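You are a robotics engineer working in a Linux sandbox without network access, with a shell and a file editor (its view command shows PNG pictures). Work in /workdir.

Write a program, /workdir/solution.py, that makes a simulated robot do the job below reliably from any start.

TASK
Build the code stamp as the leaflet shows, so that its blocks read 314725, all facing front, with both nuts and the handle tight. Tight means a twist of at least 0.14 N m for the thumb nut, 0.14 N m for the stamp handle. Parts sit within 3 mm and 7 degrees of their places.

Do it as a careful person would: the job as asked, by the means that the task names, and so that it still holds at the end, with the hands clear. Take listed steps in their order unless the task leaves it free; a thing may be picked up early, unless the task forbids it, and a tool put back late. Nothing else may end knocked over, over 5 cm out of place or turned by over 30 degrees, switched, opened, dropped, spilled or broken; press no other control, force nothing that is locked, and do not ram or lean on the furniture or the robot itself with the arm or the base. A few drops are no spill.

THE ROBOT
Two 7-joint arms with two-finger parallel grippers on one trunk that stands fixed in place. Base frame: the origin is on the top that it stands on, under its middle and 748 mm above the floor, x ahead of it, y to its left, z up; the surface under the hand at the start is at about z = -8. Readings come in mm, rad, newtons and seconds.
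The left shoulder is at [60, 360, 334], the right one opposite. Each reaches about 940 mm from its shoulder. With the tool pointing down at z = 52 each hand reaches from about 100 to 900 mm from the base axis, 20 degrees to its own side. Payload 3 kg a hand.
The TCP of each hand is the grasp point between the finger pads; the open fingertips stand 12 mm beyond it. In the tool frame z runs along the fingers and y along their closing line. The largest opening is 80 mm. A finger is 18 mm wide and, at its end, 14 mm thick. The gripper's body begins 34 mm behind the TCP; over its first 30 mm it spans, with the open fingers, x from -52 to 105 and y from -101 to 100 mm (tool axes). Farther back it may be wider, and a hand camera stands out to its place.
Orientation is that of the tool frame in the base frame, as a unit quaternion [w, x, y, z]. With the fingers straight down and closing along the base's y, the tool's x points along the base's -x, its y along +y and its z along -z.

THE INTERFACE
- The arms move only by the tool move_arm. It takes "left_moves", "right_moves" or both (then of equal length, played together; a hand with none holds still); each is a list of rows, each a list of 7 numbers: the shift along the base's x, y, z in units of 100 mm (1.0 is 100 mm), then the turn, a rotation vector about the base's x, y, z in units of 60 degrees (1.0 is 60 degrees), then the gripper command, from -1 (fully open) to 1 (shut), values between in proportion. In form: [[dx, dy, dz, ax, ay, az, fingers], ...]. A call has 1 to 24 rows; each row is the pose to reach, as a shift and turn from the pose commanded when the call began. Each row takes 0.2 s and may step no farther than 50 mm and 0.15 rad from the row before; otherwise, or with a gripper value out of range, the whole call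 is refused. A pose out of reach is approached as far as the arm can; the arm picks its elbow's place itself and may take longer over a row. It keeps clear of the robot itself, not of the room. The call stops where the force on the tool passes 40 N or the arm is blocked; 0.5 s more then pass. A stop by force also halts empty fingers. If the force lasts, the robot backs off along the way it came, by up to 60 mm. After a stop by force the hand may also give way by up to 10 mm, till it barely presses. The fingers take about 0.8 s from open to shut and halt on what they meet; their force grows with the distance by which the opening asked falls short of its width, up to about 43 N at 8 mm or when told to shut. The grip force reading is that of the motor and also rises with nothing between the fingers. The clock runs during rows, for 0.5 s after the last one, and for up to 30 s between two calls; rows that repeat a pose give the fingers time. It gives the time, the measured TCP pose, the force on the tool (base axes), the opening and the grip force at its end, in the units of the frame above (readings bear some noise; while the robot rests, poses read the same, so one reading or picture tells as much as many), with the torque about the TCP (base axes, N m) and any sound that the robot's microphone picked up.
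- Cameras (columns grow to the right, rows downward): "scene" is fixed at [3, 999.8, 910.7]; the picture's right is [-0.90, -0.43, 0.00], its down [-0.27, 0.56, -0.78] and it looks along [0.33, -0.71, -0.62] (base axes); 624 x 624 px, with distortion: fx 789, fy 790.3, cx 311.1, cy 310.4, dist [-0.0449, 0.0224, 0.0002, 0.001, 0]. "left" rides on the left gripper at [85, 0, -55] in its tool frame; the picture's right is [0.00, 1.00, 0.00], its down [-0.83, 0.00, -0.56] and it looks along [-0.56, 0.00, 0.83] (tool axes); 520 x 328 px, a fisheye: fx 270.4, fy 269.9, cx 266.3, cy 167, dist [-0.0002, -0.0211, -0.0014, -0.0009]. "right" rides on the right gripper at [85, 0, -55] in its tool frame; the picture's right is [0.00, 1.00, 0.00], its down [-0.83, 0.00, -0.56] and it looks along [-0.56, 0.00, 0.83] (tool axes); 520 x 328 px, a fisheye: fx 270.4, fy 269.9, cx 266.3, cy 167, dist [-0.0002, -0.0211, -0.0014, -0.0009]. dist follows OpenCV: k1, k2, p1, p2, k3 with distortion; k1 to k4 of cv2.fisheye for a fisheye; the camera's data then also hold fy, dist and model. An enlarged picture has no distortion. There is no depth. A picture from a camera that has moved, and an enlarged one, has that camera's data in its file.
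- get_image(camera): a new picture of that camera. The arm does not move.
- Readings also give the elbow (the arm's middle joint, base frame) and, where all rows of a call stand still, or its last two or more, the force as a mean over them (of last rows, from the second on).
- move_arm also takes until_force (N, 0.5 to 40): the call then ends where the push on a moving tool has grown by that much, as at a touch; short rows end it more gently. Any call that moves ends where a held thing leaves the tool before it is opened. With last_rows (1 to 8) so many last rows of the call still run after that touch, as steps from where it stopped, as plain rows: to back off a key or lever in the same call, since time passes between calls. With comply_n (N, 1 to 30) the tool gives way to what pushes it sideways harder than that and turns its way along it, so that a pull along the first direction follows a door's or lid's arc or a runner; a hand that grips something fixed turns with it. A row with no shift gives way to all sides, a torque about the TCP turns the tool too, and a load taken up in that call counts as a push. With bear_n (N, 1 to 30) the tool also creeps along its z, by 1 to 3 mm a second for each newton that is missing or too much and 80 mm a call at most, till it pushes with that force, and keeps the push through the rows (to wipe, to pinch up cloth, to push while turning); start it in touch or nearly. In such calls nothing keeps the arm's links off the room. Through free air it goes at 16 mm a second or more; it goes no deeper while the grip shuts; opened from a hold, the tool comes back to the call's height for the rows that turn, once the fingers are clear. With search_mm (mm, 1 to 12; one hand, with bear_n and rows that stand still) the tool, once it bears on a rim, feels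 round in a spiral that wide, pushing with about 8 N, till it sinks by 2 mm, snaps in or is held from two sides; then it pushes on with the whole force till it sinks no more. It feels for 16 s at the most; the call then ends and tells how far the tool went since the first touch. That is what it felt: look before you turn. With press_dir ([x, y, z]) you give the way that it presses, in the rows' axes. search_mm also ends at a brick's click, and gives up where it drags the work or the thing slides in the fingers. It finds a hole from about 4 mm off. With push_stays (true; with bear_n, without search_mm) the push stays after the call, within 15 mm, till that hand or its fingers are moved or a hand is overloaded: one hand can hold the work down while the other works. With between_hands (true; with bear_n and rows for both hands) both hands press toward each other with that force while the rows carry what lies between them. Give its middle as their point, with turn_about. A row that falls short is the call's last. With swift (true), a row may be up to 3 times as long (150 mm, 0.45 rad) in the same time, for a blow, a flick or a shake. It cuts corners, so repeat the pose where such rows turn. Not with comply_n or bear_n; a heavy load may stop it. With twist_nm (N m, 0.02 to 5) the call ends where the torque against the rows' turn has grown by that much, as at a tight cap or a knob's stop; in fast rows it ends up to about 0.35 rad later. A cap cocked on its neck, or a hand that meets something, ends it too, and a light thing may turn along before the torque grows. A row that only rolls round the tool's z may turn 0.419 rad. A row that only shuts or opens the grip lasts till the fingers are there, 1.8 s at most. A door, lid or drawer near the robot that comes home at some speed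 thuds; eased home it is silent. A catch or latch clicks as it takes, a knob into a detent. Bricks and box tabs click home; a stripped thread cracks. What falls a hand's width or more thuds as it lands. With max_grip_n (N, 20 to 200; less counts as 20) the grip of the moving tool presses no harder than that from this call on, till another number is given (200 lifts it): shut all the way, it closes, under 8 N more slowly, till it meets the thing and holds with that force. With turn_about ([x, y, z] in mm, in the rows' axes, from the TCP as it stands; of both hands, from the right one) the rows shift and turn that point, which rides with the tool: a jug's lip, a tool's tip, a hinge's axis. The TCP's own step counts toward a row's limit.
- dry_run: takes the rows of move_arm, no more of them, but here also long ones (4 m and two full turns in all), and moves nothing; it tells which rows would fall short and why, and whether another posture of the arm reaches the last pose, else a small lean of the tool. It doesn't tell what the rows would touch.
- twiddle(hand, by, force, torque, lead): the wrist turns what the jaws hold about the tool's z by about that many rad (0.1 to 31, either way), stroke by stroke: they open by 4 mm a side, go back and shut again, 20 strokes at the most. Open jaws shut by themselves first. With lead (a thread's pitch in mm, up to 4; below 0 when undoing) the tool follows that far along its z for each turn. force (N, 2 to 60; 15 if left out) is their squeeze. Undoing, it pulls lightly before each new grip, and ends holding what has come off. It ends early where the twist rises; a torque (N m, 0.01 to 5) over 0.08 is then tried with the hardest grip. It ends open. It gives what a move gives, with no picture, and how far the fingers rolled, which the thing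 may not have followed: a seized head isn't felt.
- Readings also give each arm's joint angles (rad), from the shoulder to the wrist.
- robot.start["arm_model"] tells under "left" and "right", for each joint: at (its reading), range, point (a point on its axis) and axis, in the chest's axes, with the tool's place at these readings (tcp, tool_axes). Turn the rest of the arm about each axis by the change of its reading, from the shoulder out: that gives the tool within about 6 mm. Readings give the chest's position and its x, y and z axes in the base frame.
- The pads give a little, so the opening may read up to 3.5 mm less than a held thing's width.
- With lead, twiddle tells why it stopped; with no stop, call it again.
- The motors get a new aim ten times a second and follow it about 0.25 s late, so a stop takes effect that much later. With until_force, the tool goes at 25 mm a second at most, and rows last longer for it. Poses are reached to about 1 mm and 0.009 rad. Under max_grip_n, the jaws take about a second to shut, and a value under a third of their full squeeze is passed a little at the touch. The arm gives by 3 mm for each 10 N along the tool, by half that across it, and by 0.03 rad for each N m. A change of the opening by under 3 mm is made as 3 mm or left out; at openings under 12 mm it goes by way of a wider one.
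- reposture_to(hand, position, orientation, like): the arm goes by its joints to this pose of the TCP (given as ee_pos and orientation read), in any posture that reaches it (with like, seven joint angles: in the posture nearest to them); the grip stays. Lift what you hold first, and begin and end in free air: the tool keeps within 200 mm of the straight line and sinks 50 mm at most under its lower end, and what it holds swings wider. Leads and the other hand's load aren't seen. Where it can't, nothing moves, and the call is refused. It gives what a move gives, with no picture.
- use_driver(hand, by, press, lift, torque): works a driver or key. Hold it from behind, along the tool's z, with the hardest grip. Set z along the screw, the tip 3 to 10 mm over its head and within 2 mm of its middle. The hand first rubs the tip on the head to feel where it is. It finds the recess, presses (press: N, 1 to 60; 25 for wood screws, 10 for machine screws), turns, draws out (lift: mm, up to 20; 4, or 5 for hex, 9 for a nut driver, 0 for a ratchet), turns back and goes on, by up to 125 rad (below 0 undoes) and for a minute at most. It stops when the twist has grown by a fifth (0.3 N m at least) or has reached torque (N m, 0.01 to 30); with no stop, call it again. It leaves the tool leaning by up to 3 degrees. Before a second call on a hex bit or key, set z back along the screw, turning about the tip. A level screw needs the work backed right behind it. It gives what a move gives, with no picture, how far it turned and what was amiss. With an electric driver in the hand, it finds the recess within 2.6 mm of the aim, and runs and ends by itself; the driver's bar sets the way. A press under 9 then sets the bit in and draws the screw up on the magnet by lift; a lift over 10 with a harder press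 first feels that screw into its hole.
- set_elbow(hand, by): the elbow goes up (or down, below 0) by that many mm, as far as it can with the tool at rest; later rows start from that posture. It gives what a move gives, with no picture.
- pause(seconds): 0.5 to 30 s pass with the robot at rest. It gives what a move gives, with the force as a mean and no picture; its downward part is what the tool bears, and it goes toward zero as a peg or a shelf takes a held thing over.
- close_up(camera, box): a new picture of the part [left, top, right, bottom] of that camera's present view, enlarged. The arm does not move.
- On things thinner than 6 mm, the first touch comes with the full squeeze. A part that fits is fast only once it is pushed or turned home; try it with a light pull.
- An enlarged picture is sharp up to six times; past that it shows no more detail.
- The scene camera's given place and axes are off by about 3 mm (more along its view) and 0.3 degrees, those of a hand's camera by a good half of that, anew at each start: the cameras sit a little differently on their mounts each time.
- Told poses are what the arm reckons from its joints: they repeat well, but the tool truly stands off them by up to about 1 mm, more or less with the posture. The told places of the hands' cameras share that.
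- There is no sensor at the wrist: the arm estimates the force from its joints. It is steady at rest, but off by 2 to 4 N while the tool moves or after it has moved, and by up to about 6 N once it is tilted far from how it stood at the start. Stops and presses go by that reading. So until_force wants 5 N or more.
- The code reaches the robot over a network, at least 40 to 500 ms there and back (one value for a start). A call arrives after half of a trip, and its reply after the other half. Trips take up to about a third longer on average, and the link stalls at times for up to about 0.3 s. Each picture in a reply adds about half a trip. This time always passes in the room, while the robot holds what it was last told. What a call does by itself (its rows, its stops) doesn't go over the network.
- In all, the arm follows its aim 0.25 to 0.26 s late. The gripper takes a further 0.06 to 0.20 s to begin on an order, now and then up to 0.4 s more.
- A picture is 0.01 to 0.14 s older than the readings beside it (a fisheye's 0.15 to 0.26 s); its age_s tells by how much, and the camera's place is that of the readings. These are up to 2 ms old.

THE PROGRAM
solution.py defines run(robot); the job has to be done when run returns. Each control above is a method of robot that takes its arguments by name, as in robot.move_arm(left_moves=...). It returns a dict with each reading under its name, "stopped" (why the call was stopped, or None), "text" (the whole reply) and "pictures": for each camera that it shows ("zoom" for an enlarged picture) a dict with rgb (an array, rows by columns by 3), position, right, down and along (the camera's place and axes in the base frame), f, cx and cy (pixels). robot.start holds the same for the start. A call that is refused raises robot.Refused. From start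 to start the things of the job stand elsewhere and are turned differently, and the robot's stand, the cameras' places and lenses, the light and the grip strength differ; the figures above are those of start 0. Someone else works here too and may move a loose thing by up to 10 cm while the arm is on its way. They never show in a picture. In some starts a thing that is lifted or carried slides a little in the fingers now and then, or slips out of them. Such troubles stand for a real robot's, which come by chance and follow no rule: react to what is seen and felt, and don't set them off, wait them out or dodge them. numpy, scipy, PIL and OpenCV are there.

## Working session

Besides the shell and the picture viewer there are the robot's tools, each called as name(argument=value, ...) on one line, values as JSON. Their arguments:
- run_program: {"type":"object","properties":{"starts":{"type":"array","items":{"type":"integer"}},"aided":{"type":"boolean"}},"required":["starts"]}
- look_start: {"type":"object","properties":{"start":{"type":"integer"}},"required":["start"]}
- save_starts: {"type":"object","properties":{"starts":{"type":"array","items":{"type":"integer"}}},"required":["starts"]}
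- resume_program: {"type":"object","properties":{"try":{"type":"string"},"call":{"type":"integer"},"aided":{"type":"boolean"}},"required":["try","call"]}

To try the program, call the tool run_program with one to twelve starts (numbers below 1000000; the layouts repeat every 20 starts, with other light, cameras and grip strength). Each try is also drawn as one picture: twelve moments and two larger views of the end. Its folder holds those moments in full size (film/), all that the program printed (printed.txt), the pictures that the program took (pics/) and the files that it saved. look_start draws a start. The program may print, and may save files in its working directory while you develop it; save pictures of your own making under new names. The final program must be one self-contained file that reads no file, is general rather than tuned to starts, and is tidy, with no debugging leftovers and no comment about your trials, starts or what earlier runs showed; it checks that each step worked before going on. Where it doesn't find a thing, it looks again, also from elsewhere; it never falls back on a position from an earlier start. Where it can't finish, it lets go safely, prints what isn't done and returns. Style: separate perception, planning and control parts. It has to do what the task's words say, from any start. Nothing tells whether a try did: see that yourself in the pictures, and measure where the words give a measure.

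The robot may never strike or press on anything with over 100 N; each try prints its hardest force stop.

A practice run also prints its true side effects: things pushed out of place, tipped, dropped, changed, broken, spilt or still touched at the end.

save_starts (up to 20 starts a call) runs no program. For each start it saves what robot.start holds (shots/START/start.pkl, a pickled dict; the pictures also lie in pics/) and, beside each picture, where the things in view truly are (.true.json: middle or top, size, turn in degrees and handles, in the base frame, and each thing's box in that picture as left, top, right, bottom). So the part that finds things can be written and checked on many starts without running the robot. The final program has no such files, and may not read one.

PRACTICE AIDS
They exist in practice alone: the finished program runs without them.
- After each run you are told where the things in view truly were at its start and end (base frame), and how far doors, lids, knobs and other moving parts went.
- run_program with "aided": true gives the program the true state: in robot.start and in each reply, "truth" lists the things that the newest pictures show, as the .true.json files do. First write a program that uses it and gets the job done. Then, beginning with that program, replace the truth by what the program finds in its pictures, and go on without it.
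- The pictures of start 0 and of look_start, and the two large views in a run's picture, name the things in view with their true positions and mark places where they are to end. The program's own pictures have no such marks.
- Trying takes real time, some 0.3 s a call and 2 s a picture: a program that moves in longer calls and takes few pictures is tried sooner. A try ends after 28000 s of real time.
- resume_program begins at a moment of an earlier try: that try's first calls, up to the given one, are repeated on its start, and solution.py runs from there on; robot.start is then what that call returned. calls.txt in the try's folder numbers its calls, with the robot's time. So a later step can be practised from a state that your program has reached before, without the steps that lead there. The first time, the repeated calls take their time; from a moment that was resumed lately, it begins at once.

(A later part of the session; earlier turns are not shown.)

```bash
cd /workdir && cat src/00_header.py src/10_geometry.py src/20_models.py
```

```text
"""Builds the code stamp: six number blocks, the back plate, two thumb nuts and the handle.

The hand cameras are calibrated on the stamp frame. Every part is then found by its colour,
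measured by fitting its model to edges, picked, measured again in the fingers, put in place
and checked. A part that has fallen over is stood up first.

Sections: geometry, models, perception, planning, control, the job. Lengths are in mm.
"""

from dataclasses import dataclass
from functools import cache, cached_property
from itertools import islice, product

import cv2
import numpy as np
from scipy.spatial.transform import Rotation

CODE = "314725"


# ----------------------------------------------------------------------------
# Geometry
# ----------------------------------------------------------------------------

UP = np.array([0.0, 0.0, 1.0])


def unit(v):
    v = np.asarray(v, float)
    return v / np.maximum(np.linalg.norm(v, axis=-1, keepdims=True), 1e-12)


def turn(axis, degrees):
    """Rotation matrix about 'x', 'y' or 'z'."""
    return Rotation.from_euler(axis, degrees, degrees=True).as_matrix()


def from_rotvec(w):
    return Rotation.from_rotvec(w).as_matrix()


def to_rotvec(R):
    return Rotation.from_matrix(R).as_rotvec()


def angle_between(a, b):
    return np.degrees(np.arccos(np.clip(unit(a) @ unit(b), -1, 1)))


def swing(a, b):
    """The smallest rotation that takes direction a to direction b."""
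    axis = np.cross(a, b)
    if np.linalg.norm(axis) < 1e-9:
        axis = np.cross(a, [0.3, 0.8, 0.52])
    return from_rotvec(unit(axis) * np.radians(angle_between(a, b)))


def heading(v):
    return np.degrees(np.arctan2(v[1], v[0]))


def wrap(degrees):
    return (degrees + 180.0) % 360.0 - 180.0


class Pose:
    """A rigid transform: rotation R and position p (mm)."""

    def __init__(self, R=None, p=(0, 0, 0)):
        self.R = np.eye(3) if R is None else np.array(R, float)
        self.p = np.array(p, float)

    def __matmul__(self, other):
        return Pose(self.R @ other.R, self.R @ other.p + self.p)

    def __call__(self, points):
        return np.asarray(points, float) @ self.R.T + self.p

    def inverse(self):
        return Pose(self.R.T, -self.R.T @ self.p)

    def local(self, points):
        return (np.asarray(points, float) - self.p) @ self.R

    def shifted(self, by):
        return Pose(self.R, self.p + by)

    def raised(self, height):
        return self.shifted(UP * height)

    def at_height(self, z):
        return Pose(self.R, [self.p[0], self.p[1], z])

    def nudged(self, step):
        """Shifted by step[:3] and turned about its own origin by step[3:]."""
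        return Pose(from_rotvec(step[3:]) @ self.R, self.p + step[:3])

    def step_to(self, other):
        return np.r_[other.p - self.p, to_rotvec(other.R @ self.R.T)]

    def gap_to(self, other):
        """Distance (mm) and angle (degrees) to another pose."""
        step = self.step_to(other)
        return np.linalg.norm(step[:3]), np.degrees(np.linalg.norm(step[3:]))

    @property
    def yaw(self):
        return heading(self.R[:, 0])

    @property
    def tilt(self):
        return angle_between(self.R[:, 2], UP)


# Kinds of edges: against the background, within the part, and round a hole.
OUTLINE, CREASE, HOLE = 0, 1, 2


class Box:
    """A box with rounded edges, given by two opposite corners."""

    def __init__(self, low, high, bevel=0.0, spacing=1.5, counts=None):
        self.low, self.high, self.bevel = np.array(low, float), np.array(high, float), bevel
        self.spacing, self.counts = spacing, counts

    @cached_property
    def ridges(self):
        """Points on the edges of the unrounded core, with their faces' normals."""
        middle, half = (self.low + self.high) / 2, (self.high - self.low) / 2
        rows = []
        for k, s, t in product(range(3), (-1, 1), (-1, 1)):
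            along, first, second = np.eye(3)[k], s * np.eye(3)[k - 1], t * np.eye(3)[k - 2]
            count = self.counts[k] if self.counts else max(2, int(2 * half[k] / self.spacing))
            for x in np.linspace(-1, 1, count) * (half[k] - min(1.5, half[k] / 2)):
                point = middle + (half - self.bevel) * (first + second) + x * along
                rows.append([point, along, first, second])
        return np.array(rows).transpose(1, 0, 2)

    def edges(self, eye):
        points, along, first, second = self.ridges
        sight = eye - points
        faces = ((sight * first).sum(1) > self.bevel) * 1 + ((sight * second).sum(1) > self.bevel)
        normals = unit(np.cross(along, sight))
        normals *= np.sign((normals * (first + second)).sum(1) + 1e-9)[:, None]
        outward = np.where((faces == 1)[:, None], normals, unit(first + second))
        kinds = np.where(faces == 1, OUTLINE, CREASE)
        return points + self.bevel * outward, normals, kinds, faces > 0

    def distance(self, points):
        middle, half = (self.low + self.high) / 2, (self.high - self.low) / 2
        beyond = np.abs(points - middle) - half + self.bevel
        return (np.linalg.norm(np.maximum(beyond, 0), axis=-1)
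                + np.minimum(beyond.max(-1), 0) - self.bevel)

    @cached_property
    def hulls(self):
        return [np.array(list(product(*zip(self.low, self.high))))]

    def surface(self, spacing):
        """Points all over the faces."""
        lines = [np.linspace(a, b, int(np.ceil((b - a) / spacing)) + 1) for a, b in zip(self.low, self.high)]
        points = np.stack(np.meshgrid(*lines), -1).reshape(-1, 3)
        return points[((points == self.low) | (points == self.high)).any(1)]


class Lathe:
    """A turned solid about a line parallel to z; profile rows are (radius, z), rising."""

    def __init__(self, profile, centre=(0, 0), spacing=1.5):
        self.profile = np.array(profile, float)
        self.centre = np.array([*centre, 0.0])
        self.spacing = spacing

    @cached_property
    def skin(self):
        """Points along the closed profile, and outward normals there."""
        line = np.vstack([[0, self.profile[0, 1]], self.profile, [0, self.profile[-1, 1]]])
        points, normals = [], []
        for a, b in zip(line[:-1], line[1:]):
            length = np.linalg.norm(b - a)
            if length > 1e-6:
                for t in np.linspace(0, 1, max(2, int(length / self.spacing) + 1)):
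                    points.append(a + t * (b - a))
                    normals.append([(b - a)[1] / length, (a - b)[0] / length])
        return np.array(points), np.array(normals)

    def edges(self, eye):
        points, normals = self.skin
        count = max(16, int(2 * np.pi * points[:, 0].max() / self.spacing))
        around = np.linspace(0, 2 * np.pi, count + 1)
        radial = np.stack([np.cos(around), np.sin(around), 0 * around], -1)[:, None]
        grid = self.centre + radial * points[:, :1] + UP * points[:, 1:]
        facing = radial * normals[:, :1] + UP * normals[:, 1:]
        seen = ((eye - grid) * facing).sum(-1)
        found, outward = [], []
        for a, b in ((np.s_[:-1], np.s_[1:]), (np.s_[:-1, :-1], np.s_[:-1, 1:])):
            flips = seen[a] * seen[b] < 0
            t = (seen[a][flips] / (seen[a][flips] - seen[b][flips]))[:, None]
            found.append(grid[a][flips] * (1 - t) + grid[b][flips] * t)
            outward.append(unit(facing[a][flips] * (1 - t) + facing[b][flips] * t))
        found, outward = np.vstack(found), np.vstack(outward)
        return found, outward, np.full(len(found), OUTLINE), np.ones(len(found), bool)

    def distance(self, points):
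        """Distance to the surface, near enough for hiding and clearance tests."""
        radii, heights = self.profile.T
        z = points[..., 2]
        radius = np.linalg.norm((points - self.centre)[..., :2], axis=-1)
        side = radius - np.interp(z, heights, radii)
        ends = np.maximum(heights[0] - z, z - heights[-1])
        return (np.hypot(np.maximum(side, 0), np.maximum(ends, 0))
                + np.minimum(np.maximum(side, ends), 0))

    @cached_property
    def hulls(self):
        around = np.linspace(0, 2 * np.pi, 20, endpoint=False)
        ring = np.stack([np.cos(around), np.sin(around), 0 * around], -1)
        rings = [self.centre + ring * r + UP * z for r, z in self.profile]
        return [np.vstack(pair) for pair in zip(rings[:-1], rings[1:])]


class Rim:
    """A line drawn on a face that looks along +z (or -z), such as the lip of a hole."""

    def __init__(self, points, tangents, centre, kind, facing=1):
        self.points, self.tangents = np.array(points, float), np.array(tangents, float)
        self.centre, self.kind, self.facing = np.array(centre, float), kind, facing

    @classmethod
    def circle(cls, centre, radius, count, kind=HOLE, facing=1):
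        around = np.linspace(0, 2 * np.pi, count, endpoint=False)
        radial = np.stack([np.cos(around), np.sin(around), 0 * around], -1)
        return cls(centre + radius * radial, np.cross(UP, radial), centre, kind, facing)

    @classmethod
    def rectangle(cls, centre, width, depth, count=6):
        points, tangents = [], []
        half = np.array([width, depth, 0]) / 2
        for k, side, t in product((0, 1), (-1, 1), np.linspace(-0.75, 0.75, count)):
            points.append(centre + half * (side * np.eye(3)[k] + t * np.eye(3)[1 - k]))
            tangents.append(np.eye(3)[1 - k])
        return cls(points, tangents, centre, HOLE)

    def edges(self, eye):
        sight = unit(eye - self.points)
        normals = unit(np.cross(self.tangents, sight))
        normals *= np.sign((normals * (self.points - self.centre)).sum(1))[:, None]
        return self.points, normals, np.full(len(sight), self.kind), sight[:, 2] * self.facing > 0.2


class Shape:
    """The solids of a part and the rims on them, in the part's own frame."""

    MARCH = np.r_[1.0:10:1.0, 10:40:2.0, 40:100:4.0]

    def __init__(self, solids, rims=(), unseen=()):
        self.drawn = list(solids) + list(rims)
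        self.solids = list(solids) + list(unseen)
        self.hulls = [hull for solid in self.solids for hull in solid.hulls]
        self.corners = np.vstack(self.hulls)
        self.middle = (self.corners.min(0) + self.corners.max(0)) / 2
        self.radius = np.linalg.norm(self.corners - self.middle, axis=1).max()

    def distance(self, points):
        return np.min([solid.distance(points) for solid in self.solids], axis=0)

    def blocks(self, points, directions):
        """Whether rays from the points run into the shape."""
        steps = points[:, None] + directions[:, None] * self.MARCH[:, None]
        return self.distance(steps).min(1) < -0.15

    def edges(self, eye):
        """Edge points seen from the eye, their outward normals across the sight, and kinds."""
        points, normals, kinds, shown = map(np.concatenate, zip(*(d.edges(eye) for d in self.drawn)))
        points, normals, kinds = points[shown], normals[shown], kinds[shown]
        sight = unit(eye - points)
        backed = (kinds == OUTLINE) & self.blocks(points + 0.4 * normals, -sight)
        kinds = np.where(backed, CREASE, kinds)
        shown = ~self.blocks(points, sight)
        return points[shown], normals[shown], kinds[shown]


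# ----------------------------------------------------------------------------
# Models of the kit and of the gripper
# ----------------------------------------------------------------------------

# The frame's origin is the middle of its top face: x runs along the row, -y is the front.
BOARD_Z, TABLE_Z = -19.0, -31.0
POCKETS_X = (np.arange(6) - 2.5) * 20.0
POSTS_X = (-74.0, 74.0)
POST_TOP, PLATE_TOP, STUD_HEIGHT = 33.0, 23.0, 10.0
CLEAR_Z = 62.0

FRAME = Shape(
    [Box([-86, -18, -14], [86, 18, 0], 0.3, counts=(44, 10, 3))]
    + [Lathe([(2.8, 0), (2.8, 21), (3, 21.2), (3, 32.2), (2.2, POST_TOP)], (x, 0), 2.5) for x in POSTS_X],
    [Rim.rectangle(np.array([x, 0, 0]), 15.0, 18.9) for x in POCKETS_X],
    unseen=[Box([min(68 * s, 95 * s), -27, BOARD_Z], [max(68 * s, 95 * s), 27, -4]) for s in (-1, 1)])

BLOCK = Shape(
    [Box([-8.5, -12, 0.9], [8.5, 12, 16], 0.6), Box([-7.1, -9.1, -13], [7.1, 9.1, 3], 0.5)],
    unseen=[Box([-5.5, -7.5, -16], [5.5, 7.5, -13])])

# The print on the blocks' tops, one character to the mm, with the bar at the front.
DIGITS = dict(zip("3147250", np.float32([[[mark == "#" for mark in word] for word in line.split()] for line in """\
............  ............  ............  ............  ............  ............  ............
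...#####....  ......###...  ....#####...  ..########..  ....#####...  ..########..  ....####....
..#######...  .....####...  ....#####...  ..########..  ...#######..  ..########..  ...######...
..########..  ...######...  ...######...  ..########..  ..########..  ..########..  ..########..
.####.####..  ...######...  ...######...  ......####..  ..####.####.  ..####......  ..########..
.####..###..  ...#.####...  ...######...  ......####..  ..###..####.  ..###.......  ..###..###..
......####..  .....####...  ...##.###...  ......###...  ..###..####.  ..#######...  ..###..###..
.....#####..  .....####...  ..###.###...  .....####...  ..###..####.  ..########..  ..###..###..
.....####...  .....####...  ..###.###...  .....####...  .......###..  ..########..  ..###..###..
.....#####..  .....####...  ..###.###...  ....####....  ......####..  ..###..####.  ..###..###..
......####..  .....####...  ..##..###...  ....####....  .....####...  .......####.  ..###..###..
.......###..  .....####...  .###..###...  ....####....  ....####....  .......####.  ..###..###..
.####..###..  .....####...  .#########..  ...####.....  ....####....  ..###..####.  ..###..###..
.####..###..  .....####...  .#########..  ...####.....  ...####.....  ..###..####.  ..###..###..
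.####.####..  .....####...  .#########..  ...####.....  ...###......  ..###..###..  ..########..
..########..  .....####...  ......####..  ...####.....  ..#########.  ..########..  ..########..
..#######...  .....####...  ......###...  ...####.....  ..#########.  ..########..  ...######...
...#####....  .....####...  ......###...  ...####.....  ..#########.  ...######...  ....####....
............  ............  ............  ............  ............  ............  ............
.##########.  .##########.  .##########.  .##########.  .##########.  .##########.  .##########.
.##########.  .##########.  .##########.  .##########.  .##########.  .##########.  .##########.
............  ............  ............  ............  ............  ............  ............
""".splitlines()]).swapaxes(0, 1)))

PLATE = Shape(
    [Box([-86, -14, -8], [86, 14, 0], 0.4, counts=(44, 10, 3)),
     Lathe([(4, 0), (4, STUD_HEIGHT - 0.8), (3.2, STUD_HEIGHT)], spacing=2.0)],
    [Rim.circle(np.array([x, 0, 0]), 3.9, 14, CREASE) for x in POSTS_X])

NUT = Shape(
    [Lathe([(8, -7.5), (8, -3.5), (12.9, -3.49), (12.9, 7.5)], spacing=1.0)],
    [Rim.circle(np.array([0, 0, 7.5 * s]), 3.3, 32, HOLE, s) for s in (-1, 1)])

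HANDLE = Shape([Lathe([(13, 0), (13, 13), (12.5, 13.01), (9.6, 24), (10.6, 33.5), (18, 46), (18, 61),
                       (16.3, 64), (9.2, 70), (1, 71.5)])])

# The kit's board with its ribs, rests and peg; and keep-out space beyond its back and its left end.
BOARD = Box([-390, -120, TABLE_Z], [390, 180, BOARD_Z])
BENCH = Shape(
    [BOARD]
    + [Box([x - 11, y - 14, BOARD_Z], [x + 11, y + 14, BOARD_Z + 6])
       for x in (-150, -200, -250, -300) for y in (-50, 20)]
    + [Box([x - 5, 29, BOARD_Z], [x + 5, 71, BOARD_Z + 10]) for x in (180, 280)]
    + [Box([291, -46, BOARD_Z], [299, -38, BOARD_Z + 9])]
    + [Box([-280, 195 + 14 * k, TABLE_Z], [280, 700, 10 + 40 * k]) for k in range(7)]
    + [Box([-700, 380, TABLE_Z], [700, 700, 700]), Box([-700, -80, TABLE_Z], [-400, 700, 90])])


@dataclass(eq=False)
class Kind:
    """What parts of one kind have in common; all in the part's own frame."""

    shape: Shape
    rests: list     # directions that can point up when it lies on the board, upright first
    spins: list     # turns about z that leave it as it was
    sides: list     # ways to close the fingers on it: (angle about z, width)
    holds: list     # (height of the spot between the pads, how far that lies beyond the TCP)
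    entry: float    # how far above its place it meets the pocket, post or stud
    topple: float   # let go at this tilt, it still settles upright
    pitch: float = 0.0


ALL_ROUND = list(range(0, 360, 15))
BLOCKS = Kind(BLOCK, [UP, [1, 0, 0], [0, 1, 0], -UP], [0], [(90, 24), (270, 24), (0, 17), (180, 17)],
              [(8.5, 6), (9, 9), (12, 9)], entry=17, topple=4)
PLATES = Kind(PLATE, [UP], [0, 180], [(90, 28), (270, 28)], [(-4, 6), (-4, 10)], entry=18, topple=0)
NUTS = Kind(NUT, [UP, [0, 1, 0], -UP], ALL_ROUND, [(angle, 26) for angle in ALL_ROUND],
            [(2, 4.5), (2, 8), (-1, 8)], entry=10, topple=26, pitch=1.0)
HANDLES = Kind(HANDLE, [UP, [0, 0.994, 0.108]], ALL_ROUND, [(angle, 36) for angle in ALL_ROUND],
               [(53.5, 3), (53.5, 7)], entry=10, topple=0, pitch=1.25)


# The tool frame with the fingers straight down and the camera towards the robot.
DOWN = np.diag([-1.0, 1.0, -1.0])
FINGER_TIP = 12.0


def mirrored(low, high):
    """The box between two corners and its mirror image in y."""
    return [Box(low, high), Box([low[0], -high[1], low[2]], [high[0], -low[1], high[2]])]


def pads(gap):
    return mirrored([-9, gap / 2, -6], [9, gap / 2 + 9.5, FINGER_TIP])


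def fingers(gap):
    return (mirrored([-9, gap / 2, -6], [9, gap / 2 + 14, FINGER_TIP])
            + mirrored([-10, gap / 2 + 6, -16], [10, gap / 2 + 20, -6])
            + mirrored([-11, gap / 2 + 10, -34], [11, gap / 2 + 26, -16]))


HAND_BODY = [Box([-20, -102, -60], [20, 102, -34]), Box([-29, -102, -103], [29, 102, -60]),
             Box([-52, -22, -85], [-28, 22, -42]), Box([72, -15, -78], [107, 15, -40]),
             Box([-46, -92, -150], [46, 92, -103]), Box([-60, -60, -260], [60, 60, -150])]
HAND_POINTS = np.vstack([box.surface(9.0) for box in HAND_BODY])


@cache
def finger_points(gap):
    return np.vstack([box.surface(4.0) for box in fingers(gap)])


UPPER_ARM, FOREARM, WRIST = 327.0, 393.0, 207.0
LOWER_BALL = np.array([turn("z", yaw) @ turn("y", tilt) @ -UP
                       for tilt in range(0, 91, 18) for yaw in np.linspace(0, 360, 1 + tilt // 5)])
```

```bash
cd /workdir && sed -n 1,330p src/30_perception.py
```

```text
# ----------------------------------------------------------------------------
# Perception
# ----------------------------------------------------------------------------

# The quality of a fit (0 to 1) that needs no second thought, and the least that is believed.
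CONVINCING, PLAUSIBLE = 0.62, 0.42


def camera_pose(data):
    u, _, v = np.linalg.svd(np.stack([data["right"], data["down"], data["along"]], 1))
    return Pose(u @ v, data["position"])


def disc(radius):
    return cv2.getStructuringElement(cv2.MORPH_ELLIPSE, (2 * int(radius) + 1,) * 2)


def window(image, corner, size, outside=0.0):
    """The part of an image that begins at a corner, which may lie outside it."""
    shift = np.float32([[1, 0, -corner[0]], [0, 1, -corner[1]]])
    return cv2.warpAffine(image, shift, tuple(map(int, size)), borderValue=outside)


def sample(image, pixels):
    """Bilinear samples of an image at an array of (column, row) places."""
    grid = pixels.reshape(len(pixels), -1, 2).astype(np.float32)
    values = cv2.remap(image, grid, None, cv2.INTER_LINEAR, borderMode=cv2.BORDER_REPLICATE)
    return values.reshape(pixels.shape[:-1] + image.shape[2:])


class Picture:
    """An enlarged picture (a plain pinhole view) with the poses of its camera and hand."""

    def __init__(self, data, camera, tool, gap, white):
        self.rgb, self.f, self.centre = data["rgb"], data["f"], np.array([data["cx"], data["cy"]])
        self.camera, self.tool, self.gap, self.white = camera, tool, gap, white
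        self.size = np.array(self.rgb.shape[1::-1])
        self.masks = {}

    def project(self, points):
        local = self.camera.local(points)
        return self.f * local[..., :2] / np.maximum(local[..., 2:], 1.0) + self.centre

    def rays(self, pixels):
        flat = (np.asarray(pixels, float) - self.centre) / self.f
        return unit(np.concatenate([flat, np.ones_like(flat[..., :1])], -1) @ self.camera.R.T)

    def on_level(self, pixels, z):
        rays = self.rays(pixels)
        return self.camera.p + rays * ((z - self.camera.p[2]) / rays[..., 2:])

    def scale_at(self, point):
        """Pixels per mm near a point."""
        return self.f / max(self.camera.local(point)[2], 1.0)

    def contains(self, pixels, margin=0):
        return np.all((pixels >= margin) & (pixels <= self.size - 1 - margin), axis=-1)

    @cached_property
    def colour(self):
        """The smoothed picture with the camera's colour cast taken out."""
        return cv2.GaussianBlur(self.rgb.astype(np.float32) / np.float32(self.white), (0, 0), 0.9)

    @cached_property
    def grey(self):
        return self.colour.mean(-1)

    @cached_property
    def hsv(self):
        return cv2.cvtColor(cv2.GaussianBlur(self.colour, (0, 0), 0.8), cv2.COLOR_RGB2HSV)

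    def painted(self, paint):
        if paint not in self.masks:
            self.masks[paint] = np.float32(paint(self))
        return self.masks[paint]

    @cached_property
    def gripper(self):
        return self.tool, Shape(fingers(self.gap + 2.5))

    def flatten(self, image, plane, half_width, half_depth, scale):
        """The image as it lies on the plane z = 0 of a pose, with +y up; and where it is seen."""
        x = (np.arange(round(2 * half_width * scale)) + 0.5) / scale - half_width
        y = half_depth - (np.arange(round(2 * half_depth * scale)) + 0.5) / scale
        pixels = self.project(plane(np.stack([*np.meshgrid(x, y), np.zeros((len(y), len(x)))], -1)))
        blur = 0.4 * self.scale_at(plane.p) / scale
        if blur > 0.7:
            image = cv2.GaussianBlur(image, (0, 0), blur)
        return sample(image, pixels), self.contains(pixels)

    def silhouette(self, solid, pose, shrink):
        """A solid's outline, filled, in a picture that is smaller by `shrink`; and its corner."""
        hulls = [np.clip((self.project(pose(hull)) + 0.5) / shrink - 0.5, -200, 720) for hull in solid.hulls]
        corner = np.floor(np.vstack(hulls).min(0))
        mask = np.zeros(np.int32(np.vstack(hulls).max(0) - corner + 2)[::-1], np.uint8)
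        for hull in hulls:
            cv2.fillConvexPoly(mask, cv2.convexHull(np.int32((hull - corner) * 16)), 1, shift=4)
        return np.float32(mask), corner


def ramp(values, low, high):
    return np.clip((values - low) / (high - low), 0, 1)


def hue_paint(hue, spread, vivid):
    """A test for pixels near a hue (degrees) and at least so saturated; from 0 to 1."""
    def paint(picture):
        hues, saturation, _ = cv2.split(picture.hsv)
        return (ramp(np.abs(wrap(hues - hue)), 1.3 * spread, 0.7 * spread)
                * ramp(saturation, vivid - 0.08, vivid + 0.08))
    return paint


def against_board(picture):
    """The brightness of each pixel over that of the board around it."""
    small = cv2.resize(picture.grey, None, fx=0.125, fy=0.125, interpolation=cv2.INTER_AREA)
    around = np.maximum(cv2.medianBlur(np.uint8(np.clip(small, 1, 255)), 31), 0.9 * np.percentile(small, 70))
    return picture.grey / cv2.resize(np.float32(around), picture.grey.shape[::-1])


def black_paint(picture):
    return ramp(against_board(picture), 0.82, 0.64) * ramp(picture.hsv[..., 1], 0.4, 0.25)


def find_edges(picture, shape, pose, paint, reach, hiders):
    """Searches across each edge of the model; gives the model's points, the directions of
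    search, the pixels found, how clear each find is (0 to 1), and how many there would be
    with nothing in the way."""
    points, normals, kinds = shape.edges(pose.local(picture.camera.p))
    world = pose(points)
    pixels = picture.project(world)
    keep = picture.contains(pixels, 4)
    for place, hider in [picture.gripper, *hiders]:
        if np.linalg.norm(place(hider.middle) - pose(shape.middle)) > hider.radius + shape.radius + 70:
            continue
        local = place.local(world + 0.8 * normals @ pose.R.T)
        sight = unit(place.local(picture.camera.p) - local)
        keep &= ~hider.blocks(local - sight, sight)
    points, normals, kinds, world, pixels = (a[keep] for a in (points, normals, kinds, world, pixels))
    if not len(points):
        return points, pixels, pixels, np.zeros(0), len(keep)

    across = unit(picture.project(world + 0.1 * normals @ pose.R.T) - pixels)
    along = across[:, ::-1] * [1, -1]
    scale = picture.scale_at(pose.p)
    radius = max(2.0, reach * scale)
    offsets = np.arange(-np.ceil(radius) - 4, np.ceil(radius) + 4.1, 0.5)
    grid = (pixels[:, None, None] + across[:, None, None] * offsets[:, None, None]
            + along[:, None, None] * np.arange(-2, 3)[:, None])
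    colours = sample(picture.colour, grid).mean(2)
    change = (colours[:, 8:-4] - colours[:, 4:-8]) / np.sqrt(colours[:, 6:-6].mean(-1, keepdims=True).mean(1, keepdims=True) + 10)
    score = np.linalg.norm(change, axis=-1)
    dark_inside = (kinds == HOLE) | (kinds == OUTLINE) & (paint is black_paint)
    score[dark_inside] *= change[dark_inside].mean(-1) > 0
    if paint not in (None, black_paint):
        painted = sample(picture.painted(paint), grid).mean(2)
        inside = cv2.dilate(painted, np.ones((1, int(2 * scale) + 1), np.uint8), anchor=(int(2 * scale), 0))
        leaves = ramp(inside[:, :-12] - painted[:, 12:], 0, 0.5)
        score[kinds == OUTLINE] *= leaves[kinds == OUTLINE]
    offsets = offsets[7:-7]
    before, peak, after = score[:, :-2], score[:, 1:-1], score[:, 2:]
    peak = peak * (peak >= np.maximum(before, after))
    best = np.arange(len(points)), (peak * np.exp(-0.5 * (offsets / radius) ** 2)).argmax(1)
    before, peak, after = before[best], peak[best], after[best]
    shift = 0.25 * (before - after) / np.minimum(before - 2 * peak + after, -1e-6)
    found = pixels + across * (offsets[best[1]] + np.clip(shift, -0.25, 0.25))[:, None]
    clear = ramp(peak, 0.2, 1.0)
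    return points, across, found, clear * np.where(kinds == CREASE, 0.5, 1.0), len(keep)


def stiffness(shift, degrees, axes=np.eye(3)):
    """How firmly a pose is known, from its likely shifts and turns about the given axes."""
    spread = np.r_[np.broadcast_to(shift, 3), np.radians(np.broadcast_to(degrees, 3))]
    both = np.kron(np.eye(2), axes)
    return both @ np.diag(spread ** -2.0) @ both.T


def fit(shape, guess, pictures, prior, reach, paint=None, hiders=(), calibrate=False):
    """Fits a model to the edges in pictures, starting within `reach` mm of the truth.

    Gives the pose, the share of the model's edges that were found, and the correction to
    the camera's mount (none unless calibrate is set).
    """
    pose, mount = guess, Pose()
    cameras = [picture.camera for picture in pictures]
    priors = np.zeros((12, 12))
    priors[:6, :6] = prior
    priors[6:, 6:] = stiffness(2.0, 0.25) if calibrate else stiffness(1e-3, 1e-4)
    support = 0.0
    for span in [*np.geomspace(reach, 0.5, 7), 0.5]:
        slopes, misses, weights, tolerances, total = [], [], [], [], 0
        for picture in pictures:
            points, across, found, clear, count = find_edges(picture, shape, pose, paint, span, hiders)
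            total += count
            world = pose(points)
            local = picture.camera.local(world)
            scale = picture.scale_at(pose.p)
            pull = np.c_[across, -(across * local[:, :2]).sum(1) / local[:, 2]] * picture.f / local[:, 2:]
            pull_world = pull @ picture.camera.R.T
            slopes.append(np.c_[pull_world, np.cross(world - pose.p, pull_world), -pull, -np.cross(local, pull)])
            misses.append(((picture.project(world) - found) * across).sum(1))
            weights.append(clear * 0.25 / (0.3 + 0.06 * scale) ** 2)
            tolerances.append(np.full(len(points), max(0.5 * span * scale, 1.0)))
        slopes, misses, weights, tolerances = map(np.concatenate, (slopes, misses, weights, tolerances))
        if len(misses) < 12:
            return guess, 0.0, Pose()
        offset = np.r_[guess.step_to(pose), Pose().step_to(mount)]
        step = np.zeros(12)
        for _ in range(6):
            trust = weights / (1 + ((misses + slopes @ step) / tolerances) ** 2) ** 2
            step = -np.linalg.solve(slopes.T @ (slopes * trust[:, None]) + priors,
                                    slopes.T @ (trust * misses) + priors @ offset)
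        pose = pose.nudged(step[:6])
        hits = (weights > 0) & (np.abs(misses + slopes @ step) < 1.3 * tolerances)
        support = float(hits.sum() / max(len(hits), 0.4 * total))
        if calibrate:
            mount = mount @ Pose().nudged(step[6:])
            for picture, camera in zip(pictures, cameras):
                picture.camera = camera @ mount
    return pose, support, mount


def best_match(image, template, angles):
    """The best place (row, column) and angle of a turned template in an image, and its score."""
    side = int(np.hypot(*template.shape)) | 1
    best = (-1.0, None, None)
    for angle in angles:
        warp = cv2.getRotationMatrix2D((np.array(template.shape[::-1]) - 1) / 2, angle, 1)
        warp[:, 2] += (side - np.array(template.shape[::-1])) / 2
        turned = cv2.warpAffine(template, warp, (side, side), borderMode=cv2.BORDER_REPLICATE)
        mask = cv2.warpAffine(np.ones_like(template), warp, (side, side))
        padded = cv2.copyMakeBorder(image, *[side // 2] * 4, cv2.BORDER_REFLECT)
        scores = cv2.matchTemplate(padded, turned, cv2.TM_CCOEFF_NORMED, mask=np.float32(mask > 0.9))
        scores[~(np.abs(scores) <= 1)] = 0
        place = np.unravel_index(scores.argmax(), scores.shape)
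        best = max(best, (scores[place], place, angle), key=lambda match: match[0])
    return best


def find_frame(picture, centre):
    """Looks for the row of six dark pockets round a place; gives the frame's pose or None."""
    half = 260
    image, seen = picture.flatten(np.log(picture.grey + 5), Pose(p=centre), half, half, 0.5)
    image[~seen] = np.median(image)
    image += np.random.default_rng(0).normal(0, 0.02, image.shape).astype(np.float32)
    template = np.ones((32, 150), np.float32)
    for x in POCKETS_X:
        template[7:25, int(68 + x):int(82 + x)] = 0
    template = cv2.resize(template, None, fx=0.5, fy=0.5, interpolation=cv2.INTER_AREA)
    score, (row, column), yaw = best_match(image, template, range(-180, 0, 3))
    if score < 0.45:
        return None
    middle = picture.project(centre + [2 * column + 1 - half, half - 2 * row - 1, 0])
    fits = [fit(FRAME, Pose(turn("z", yaw), picture.on_level(middle, centre[2] + dz)), [picture],
                stiffness(10, (0.3, 0.3, 3)), 4.0) for dz in (-12, 0, 12)]
    pose, support, _ = max(fits, key=lambda result: result[1])
    return pose if support > 0.5 else None


def board_white(picture, frame):
    """The colour cast of a picture, from the bare grey board behind the frame."""
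    patch, seen = picture.flatten(picture.rgb, frame @ Pose(p=[0, 60, BOARD_Z]), 90, 50, 0.5)
    colour = np.median(patch[seen], axis=0)
    return colour / colour.mean()


@dataclass(eq=False)
class Part:
    """One loose part: what it looks like, where it belongs in the frame, and where it is."""

    name: str
    kind: Kind
    paint: object
    place: Pose = None
    digit: str = None
    pose: Pose = None

    @property
    def shape(self):
        return self.kind.shape

    @property
    def middle(self):
        return self.pose(self.shape.middle)


def kit_parts():
    """The parts in the leaflet's order, and the two spare blocks."""
    paints = {"3": hue_paint(43, 12, 0.4), "1": hue_paint(-1, 11, 0.35), "4": hue_paint(124, 40, 0.2),
              "7": hue_paint(270, 28, 0.2), "2": hue_paint(18, 10, 0.45), "5": hue_paint(218, 28, 0.28)}
    brass = hue_paint(38, 14, 0.35)
    wanted = [Part(f"block {digit}", BLOCKS, paints[digit], Pose(p=[x, 0, -0.9]), digit)
              for digit, x in zip(CODE, POCKETS_X)]
    wanted.append(Part("back plate", PLATES, black_paint, Pose(p=[0, 0, PLATE_TOP])))
    wanted += [Part(f"{side} thumb nut", NUTS, brass, Pose(p=[x, 0, PLATE_TOP + 7.5]))
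               for side, x in zip(("left", "right"), POSTS_X)]
    wanted.append(Part("handle", HANDLES, hue_paint(32, 20, 0.28), Pose(p=[0, 0, PLATE_TOP])))
    return wanted, [Part("block 6", BLOCKS, hue_paint(335, 18, 0.2)), Part("block 0", BLOCKS, None)]


class Cover:
    """Rates outlines of a part in a picture: +1 for each mm2 of its paint, -1 for each without."""

    UNSEEN = -0.25

    def __init__(self, picture, part, near, hiders, floor=-np.inf):
        """Hiders that stay under the height `floor` are left out."""
        self.picture, self.shape = picture, part.shape
        self.shrink = max(1, int(picture.scale_at(near) / 1.4))
        self.scale = picture.scale_at(near) / self.shrink
        paint = cv2.resize(picture.painted(part.paint), None, fx=1 / self.shrink, fy=1 / self.shrink,
                           interpolation=cv2.INTER_AREA)
        self.seen = np.ones_like(paint)
        for pose, shape in [picture.gripper, *hiders]:
            for solid in shape.solids:
                corners = pose(np.vstack(solid.hulls))
                if picture.camera.local(corners)[:, 2].min() > 10 and corners[:, 2].max() > floor:
                    mask, corner = picture.silhouette(solid, pose, self.shrink)
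                    behind = window(mask, -corner, paint.shape[::-1]) > 0
                    same_paint = paint[behind].sum() > 0.6 * behind.sum()
                    self.seen[behind & (same_paint | (paint < 0.5))] = 0
        self.paint = cv2.morphologyEx(paint * self.seen, cv2.MORPH_CLOSE, disc(2.5 * self.scale))
        self.seen = np.maximum(self.seen, self.paint)
        self.worth = 2 * self.paint - self.seen + self.UNSEEN * (1 - self.seen)

    def gains(self, pose, reach):
        """The outline's worth at all shifts of up to `reach` mm."""
        mask, corner = self.picture.silhouette(self.shape, pose, self.shrink)
```

```bash
cd /workdir && sed -n 330,600p src/30_perception.py
```

```text
        mask, corner = self.picture.silhouette(self.shape, pose, self.shrink)
        pad = int(reach * self.scale)
        around = window(self.worth, corner - pad, np.array(mask.shape[::-1]) + 2 * pad, self.UNSEEN)
        return cv2.matchTemplate(around, mask, cv2.TM_CCORR) / self.scale ** 2

    def gain(self, pose):
        return self.gains(pose, 0).item()

    def share(self, pose):
        """How far the outline is painted, where it is in sight, and a ring round it isn't."""
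        mask, corner = self.picture.silhouette(self.shape, pose, self.shrink)
        pad = int(12 * self.scale)
        mask = np.pad(mask, pad)
        ring = cv2.dilate(mask, disc(pad)) - cv2.dilate(mask, disc(pad // 2))
        paint, seen = (window(image, corner - pad, mask.shape[::-1]) for image in (self.paint, self.seen))
        inside = (paint * mask).sum() / max((seen * mask).sum(), 0.4 * mask.sum(), 1)
        outside = (paint * ring).sum() / max(ring.sum(), 1)
        return float(inside * (1 - ramp(outside, 0.2, 0.7)))

    def best_ray(self, pose, reach):
        """The ray on which the part's middle covers most, if it keeps its orientation."""
        gains = self.gains(pose, reach)
        shift = np.array(np.unravel_index(gains.argmax(), gains.shape)[::-1]) - len(gains) // 2
        return self.picture.rays(self.picture.project(pose(self.shape.middle)) + shift * self.shrink)

    def blobs(self, level):
        """Places on a level where patches of the part's paint lie."""
        patches = cv2.morphologyEx(np.uint8(self.paint > 0.6), cv2.MORPH_OPEN, disc(4 * self.scale))
        _, _, stats, centres = cv2.connectedComponentsWithStats(patches)
        areas = stats[1:, cv2.CC_STAT_AREA] / self.scale ** 2
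        sized = (areas > 6 * self.shape.radius) & (areas < 300 * self.shape.radius)
        return self.picture.on_level((centres[1:][sized] + 0.5) * self.shrink, level)


def resting_orientations(kind):
    """For each face that a part can rest on, its orientations all round."""
    step = int(np.degrees(5.5 / kind.shape.radius))
    return [[turn("z", yaw) @ swing(unit(up), UP) for yaw in range(0, 1 if kind.pitch and not up[1] else 360, step)]
            for up in kind.rests]


def resting_height(shape, R):
    """How high the middle of a shape is when its lowest point touches a level top."""
    return -((shape.corners - shape.middle) @ R[2]).min()


def outline_guesses(covers, orientations, near, reach, level):
    """A pose for each orientation that best covers the paint in all pictures; the best first."""
    shape, guesses = covers[0].shape, []
    for R in orientations:
        pose = Pose(R, near - R @ shape.middle)
        normal = 1e-3 * np.outer(UP, UP)
        target = normal @ UP * (level + resting_height(shape, R))
        for cover in covers:
            ray = cover.best_ray(pose, reach)
            across = np.eye(3) - np.outer(ray, ray)
            normal, target = normal + across, target + across @ cover.picture.camera.p
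        guesses.append(pose.shifted(np.linalg.solve(normal, target) - near))
    return sorted(guesses, key=lambda guess: -sum(cover.gain(guess) for cover in covers))


def distinct(shape, poses, count):
    """The first few poses that don't fill nearly the same space."""
    kept = []
    for pose in poses:
        if len(kept) < count and all(shape.distance(other.local(pose(shape.corners))).max() > 2.5 for other in kept):
            kept.append(pose)
    return kept


def best_fit(part, covers, guesses, prior, hiders, reach=None):
    """The best of the fits from several guesses, and its quality (0 to 1)."""
    pictures = [cover.picture for cover in covers]
    reach = reach or max(2.5, part.shape.radius / 15)
    fits = [fit(part.shape, guess, pictures, prior, reach, part.paint, hiders)[:2] for guess in guesses]
    rated = [(pose, support * min(cover.share(pose) for cover in covers)) for pose, support in fits]
    return max(rated, key=lambda result: result[1])


def tidied(kind, pose):
    """A round part's pose with its x axis level."""
    if not kind.pitch:
        return pose
    axis = pose.R[:, 2]
    return Pose(turn("z", heading(axis) + 90) @ turn("x", angle_between(axis, UP)), pose.p)


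def spot(part, picture, frame, hiders):
    """All poses, with their quality, in which a part may be lying in a wide picture."""
    level = frame([0, 0, BOARD_Z])[2]
    if part.paint is None:
        return spot_by_print(picture, level, hiders)
    cover = Cover(picture, part, picture.on_level(picture.size / 2, level), hiders)
    found = []
    for near in cover.blobs(level + 14):
        if BOARD.distance(frame.local(near) * [1, 1, 0] + UP * BOARD_Z) > (1 if part.kind is PLATES else 80):
            continue
        guesses = [outline_guesses([cover], orientations, near, 0.6 * part.shape.radius,
                                   level + 10 * (part.kind is PLATES))[0]
                   for orientations in resting_orientations(part.kind)]
        guesses = [guess for guess in guesses if cover.share(guess) > 0.6]
        if guesses:
            found.append(best_fit(part, [cover], guesses, stiffness((4, 4, 1), (2, 2, 10)), hiders))
    return [(tidied(part.kind, pose), quality) for pose, quality in found]


def spot_by_print(picture, level, hiders):
    """The white block, which has no colour to go by: the black 0 on its top."""
    centre, half = picture.on_level(picture.size / 2, level + 32), 160
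    image, seen = picture.flatten(np.log(picture.grey + 5), Pose(p=centre), half, half, 1)
    image[~seen | (picture.flatten(picture.hsv[..., 1], Pose(p=centre), half, half, 1)[0] > 0.25)] = np.median(image)
    image += np.random.default_rng(0).normal(0, 0.05, image.shape).astype(np.float32)
    template = cv2.GaussianBlur(np.pad(1 - DIGITS["0"], ((1, 1), (2, 2)), constant_values=1), (0, 0), 0.6)
    score, (row, column), yaw = best_match(image, template, range(0, 360, 12))
    pose = Pose(turn("z", yaw), centre + [column + 0.5 - half, half - row - 0.5, -16])
    return [(pose, score - 0.25)] if score > 0.8 else []


def cover_round(picture, part, pose, hiders):
    """A cover for a part that is thought to be near a pose."""
    return Cover(picture, part, pose(part.shape.middle), hiders, pose(part.shape.corners)[:, 2].min() + 2)


def measure(part, pictures, sighting, level, hiders):
    """The pose of a part in close pictures from several sides, however it lies; and its quality."""
    covers = [cover_round(picture, part, sighting, hiders) for picture in pictures]
    near = sighting(part.shape.middle)
    guesses = [sighting] + [outline_guesses(covers, orientations, near, 22, level)[0]
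                            for orientations in resting_orientations(part.kind)]
    pose, quality = best_fit(part, covers, guesses, stiffness(3, 8), hiders)
    if quality < CONVINCING:
        rng = np.random.default_rng(0)
        guesses, near = [pose, *guesses], pose(part.shape.middle)
        for spread in (0.5, 0.25, 0.12, 0.05):
            tried = [from_rotvec(rng.normal(0, spread, 3) * (k > 0)) @ guess.R
                     for guess in distinct(part.shape, guesses, 5) for k in range(40)]
            guesses = outline_guesses(covers, tried, near, 12, level)
            near = guesses[0](part.shape.middle)
        other = best_fit(part, covers, distinct(part.shape, guesses, 4), stiffness(3, 10), hiders)
        if other[1] > quality + 0.04:
            pose, quality = other
    pose = tidied(part.kind, pose)
    if pose.tilt < 8:
        levelled = Pose(swing(pose.R[:, 2], UP) @ pose.R, pose.p)
        other = best_fit(part, covers, [levelled], stiffness(2, (0.02, 0.02, 3)), hiders, 1.5)
        if other[1] > quality - 0.12:
            pose, quality = other
    return tidied(part.kind, pose), quality


def remeasure(part, picture, pose, hiders):
    """The pose of a part that is thought to be within a few mm of a pose; and its quality."""
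    return best_fit(part, [cover_round(picture, part, pose, hiders)], [pose], stiffness((2, 2, 1), 2), hiders, 2.5)


def measure_on_axis(part, picture, pose, hiders):
    """The pose of a part that can only have moved up or down; and its quality."""
    guesses = [pose.raised(dz) for dz in (0, 2.5)]
    return best_fit(part, [cover_round(picture, part, pose, hiders)], guesses, stiffness((0.3, 0.3, 3), 0.3), hiders)


def measure_held(part, picture, held, hiders):
    """The part's pose in the tool's frame, after it may have slid between the pads."""
    tool = picture.tool
    before = tool @ held
    cover = Cover(picture, part, before(part.shape.middle), ())
    slid = [(tool @ Pose(turn("y", pitch), [x, 0, 3]) @ Pose(p=[0, 0, -3]) @ held).raised(-drop)
            for pitch in np.linspace(-1, 1, 9) * np.degrees(8 / part.shape.radius)
            for x in (-2.5, 0, 2.5) for drop in (0, 2, 4, 6, 8, 10)]
    slid.sort(key=lambda pose: -cover.gain(pose))
    straight = [before.raised(-drop) for drop in (0, 3, 6)]
    pose, quality = best_fit(part, [cover], straight, stiffness((0.5, 0.3, 3), (0.4, 0.5, 0.4), tool.R), hiders, 2)
    loose = best_fit(part, [cover], distinct(part.shape, slid, 3), stiffness((2, 0.5, 3), (1, 4, 1), tool.R), hiders, 2)
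    if loose[1] > quality + 0.08:
        pose, quality = loose
    return tool.inverse() @ pose, quality


def read_block(picture, pose):
    """The digit on top of a block, whether the pose has its front right, and how sure that is."""
    top, _ = picture.flatten(picture.colour, pose @ Pose(p=[0, 0, 16]), 7.5, 11.5, 4)
    ground = np.median(np.vstack([top[:, :4], top[:, -4:]]).reshape(-1, 3), axis=0)
    ink = np.float32(np.linalg.norm(top / top.sum(-1, keepdims=True).clip(1) - ground / ground.sum(), axis=-1))
    scores = {(digit, forward): cv2.matchTemplate(
        ink, cv2.resize(glyph if forward else glyph[::-1, ::-1], None, fx=4, fy=4), cv2.TM_CCOEFF_NORMED).max()
        for digit, glyph in DIGITS.items() for forward in (True, False)}
    best = max(scores, key=scores.get)
    return *best, scores[best]


def overlap(shape, pose, other):
    """Whether a shape in a pose would take up the same space as another part."""
    middle = pose(shape.middle)
    return min(other.shape.distance(other.pose.local(middle)), shape.distance(pose.local(other.middle))) < 3


class Bench:
    """What is known of the work: the frame, the parts fitted to it and sightings of the others."""

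    def __init__(self, frame):
        self.frame = frame
        self.wanted, spares = kit_parts()
        self.parts = self.wanted + spares
        self.fitted, self.sightings = [], []

    @property
    def level(self):
        return self.frame([0, 0, BOARD_Z])[2]

    @property
    def loose(self):
        return [part for part in self.parts if part not in self.fitted]

    def things(self, but=()):
        """Poses and shapes of the frame and of the parts whose places are known."""
        known = [(part.pose, part.shape) for part in self.parts if part.pose is not None and part not in but]
        return known if FRAME in but else [(self.frame, FRAME), *known]

    def settle(self):
        """Gives each loose part its best sighting that no better one contradicts."""
        for part in self.parts:
            part.pose = self.frame @ part.place if part in self.fitted else None
        for _, part, pose in sorted(self.sightings, key=lambda sighting: -sighting[0]):
            others = [other for other in self.parts if other.pose is not None]
            if part.pose is None and not any(overlap(part.shape, pose, other) for other in others):
                part.pose = pose

    def forget(self, part):
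        """The part is no longer where it was thought to be."""
        self.sightings = [(quality, seen, pose) for quality, seen, pose in self.sightings
                          if part.pose is None or seen.paint is not part.paint or not overlap(seen.shape, pose, part)]
        self.settle()

    def pin(self, part, pose):
        """The part is known to be in this pose."""
        self.sightings = [sighting for sighting in self.sightings if sighting[1] is not part]
        self.sightings.append((2.0, part, pose))
        if part in self.fitted:
            part.place = self.frame.inverse() @ pose
        self.settle()

    def fix(self, part, pose):
        """The part has been fitted to the frame."""
        part.place = self.frame.inverse() @ pose
        self.fitted.append(part)
        self.settle()

    def survey(self, picture):
        """Replaces the sightings within a wide picture by what it shows."""
        def shown(part, pose):
            return picture.contains(picture.project(pose(part.shape.corners)), 10).all()

        hiders = self.things(but=self.loose)
        self.sightings = [sighting for sighting in self.sightings if not shown(*sighting[1:])]
        self.sightings += [(quality, part, pose) for part in self.loose
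                           for pose, quality in spot(part, picture, self.frame, hiders) if quality > PLAUSIBLE]
        self.settle()
```

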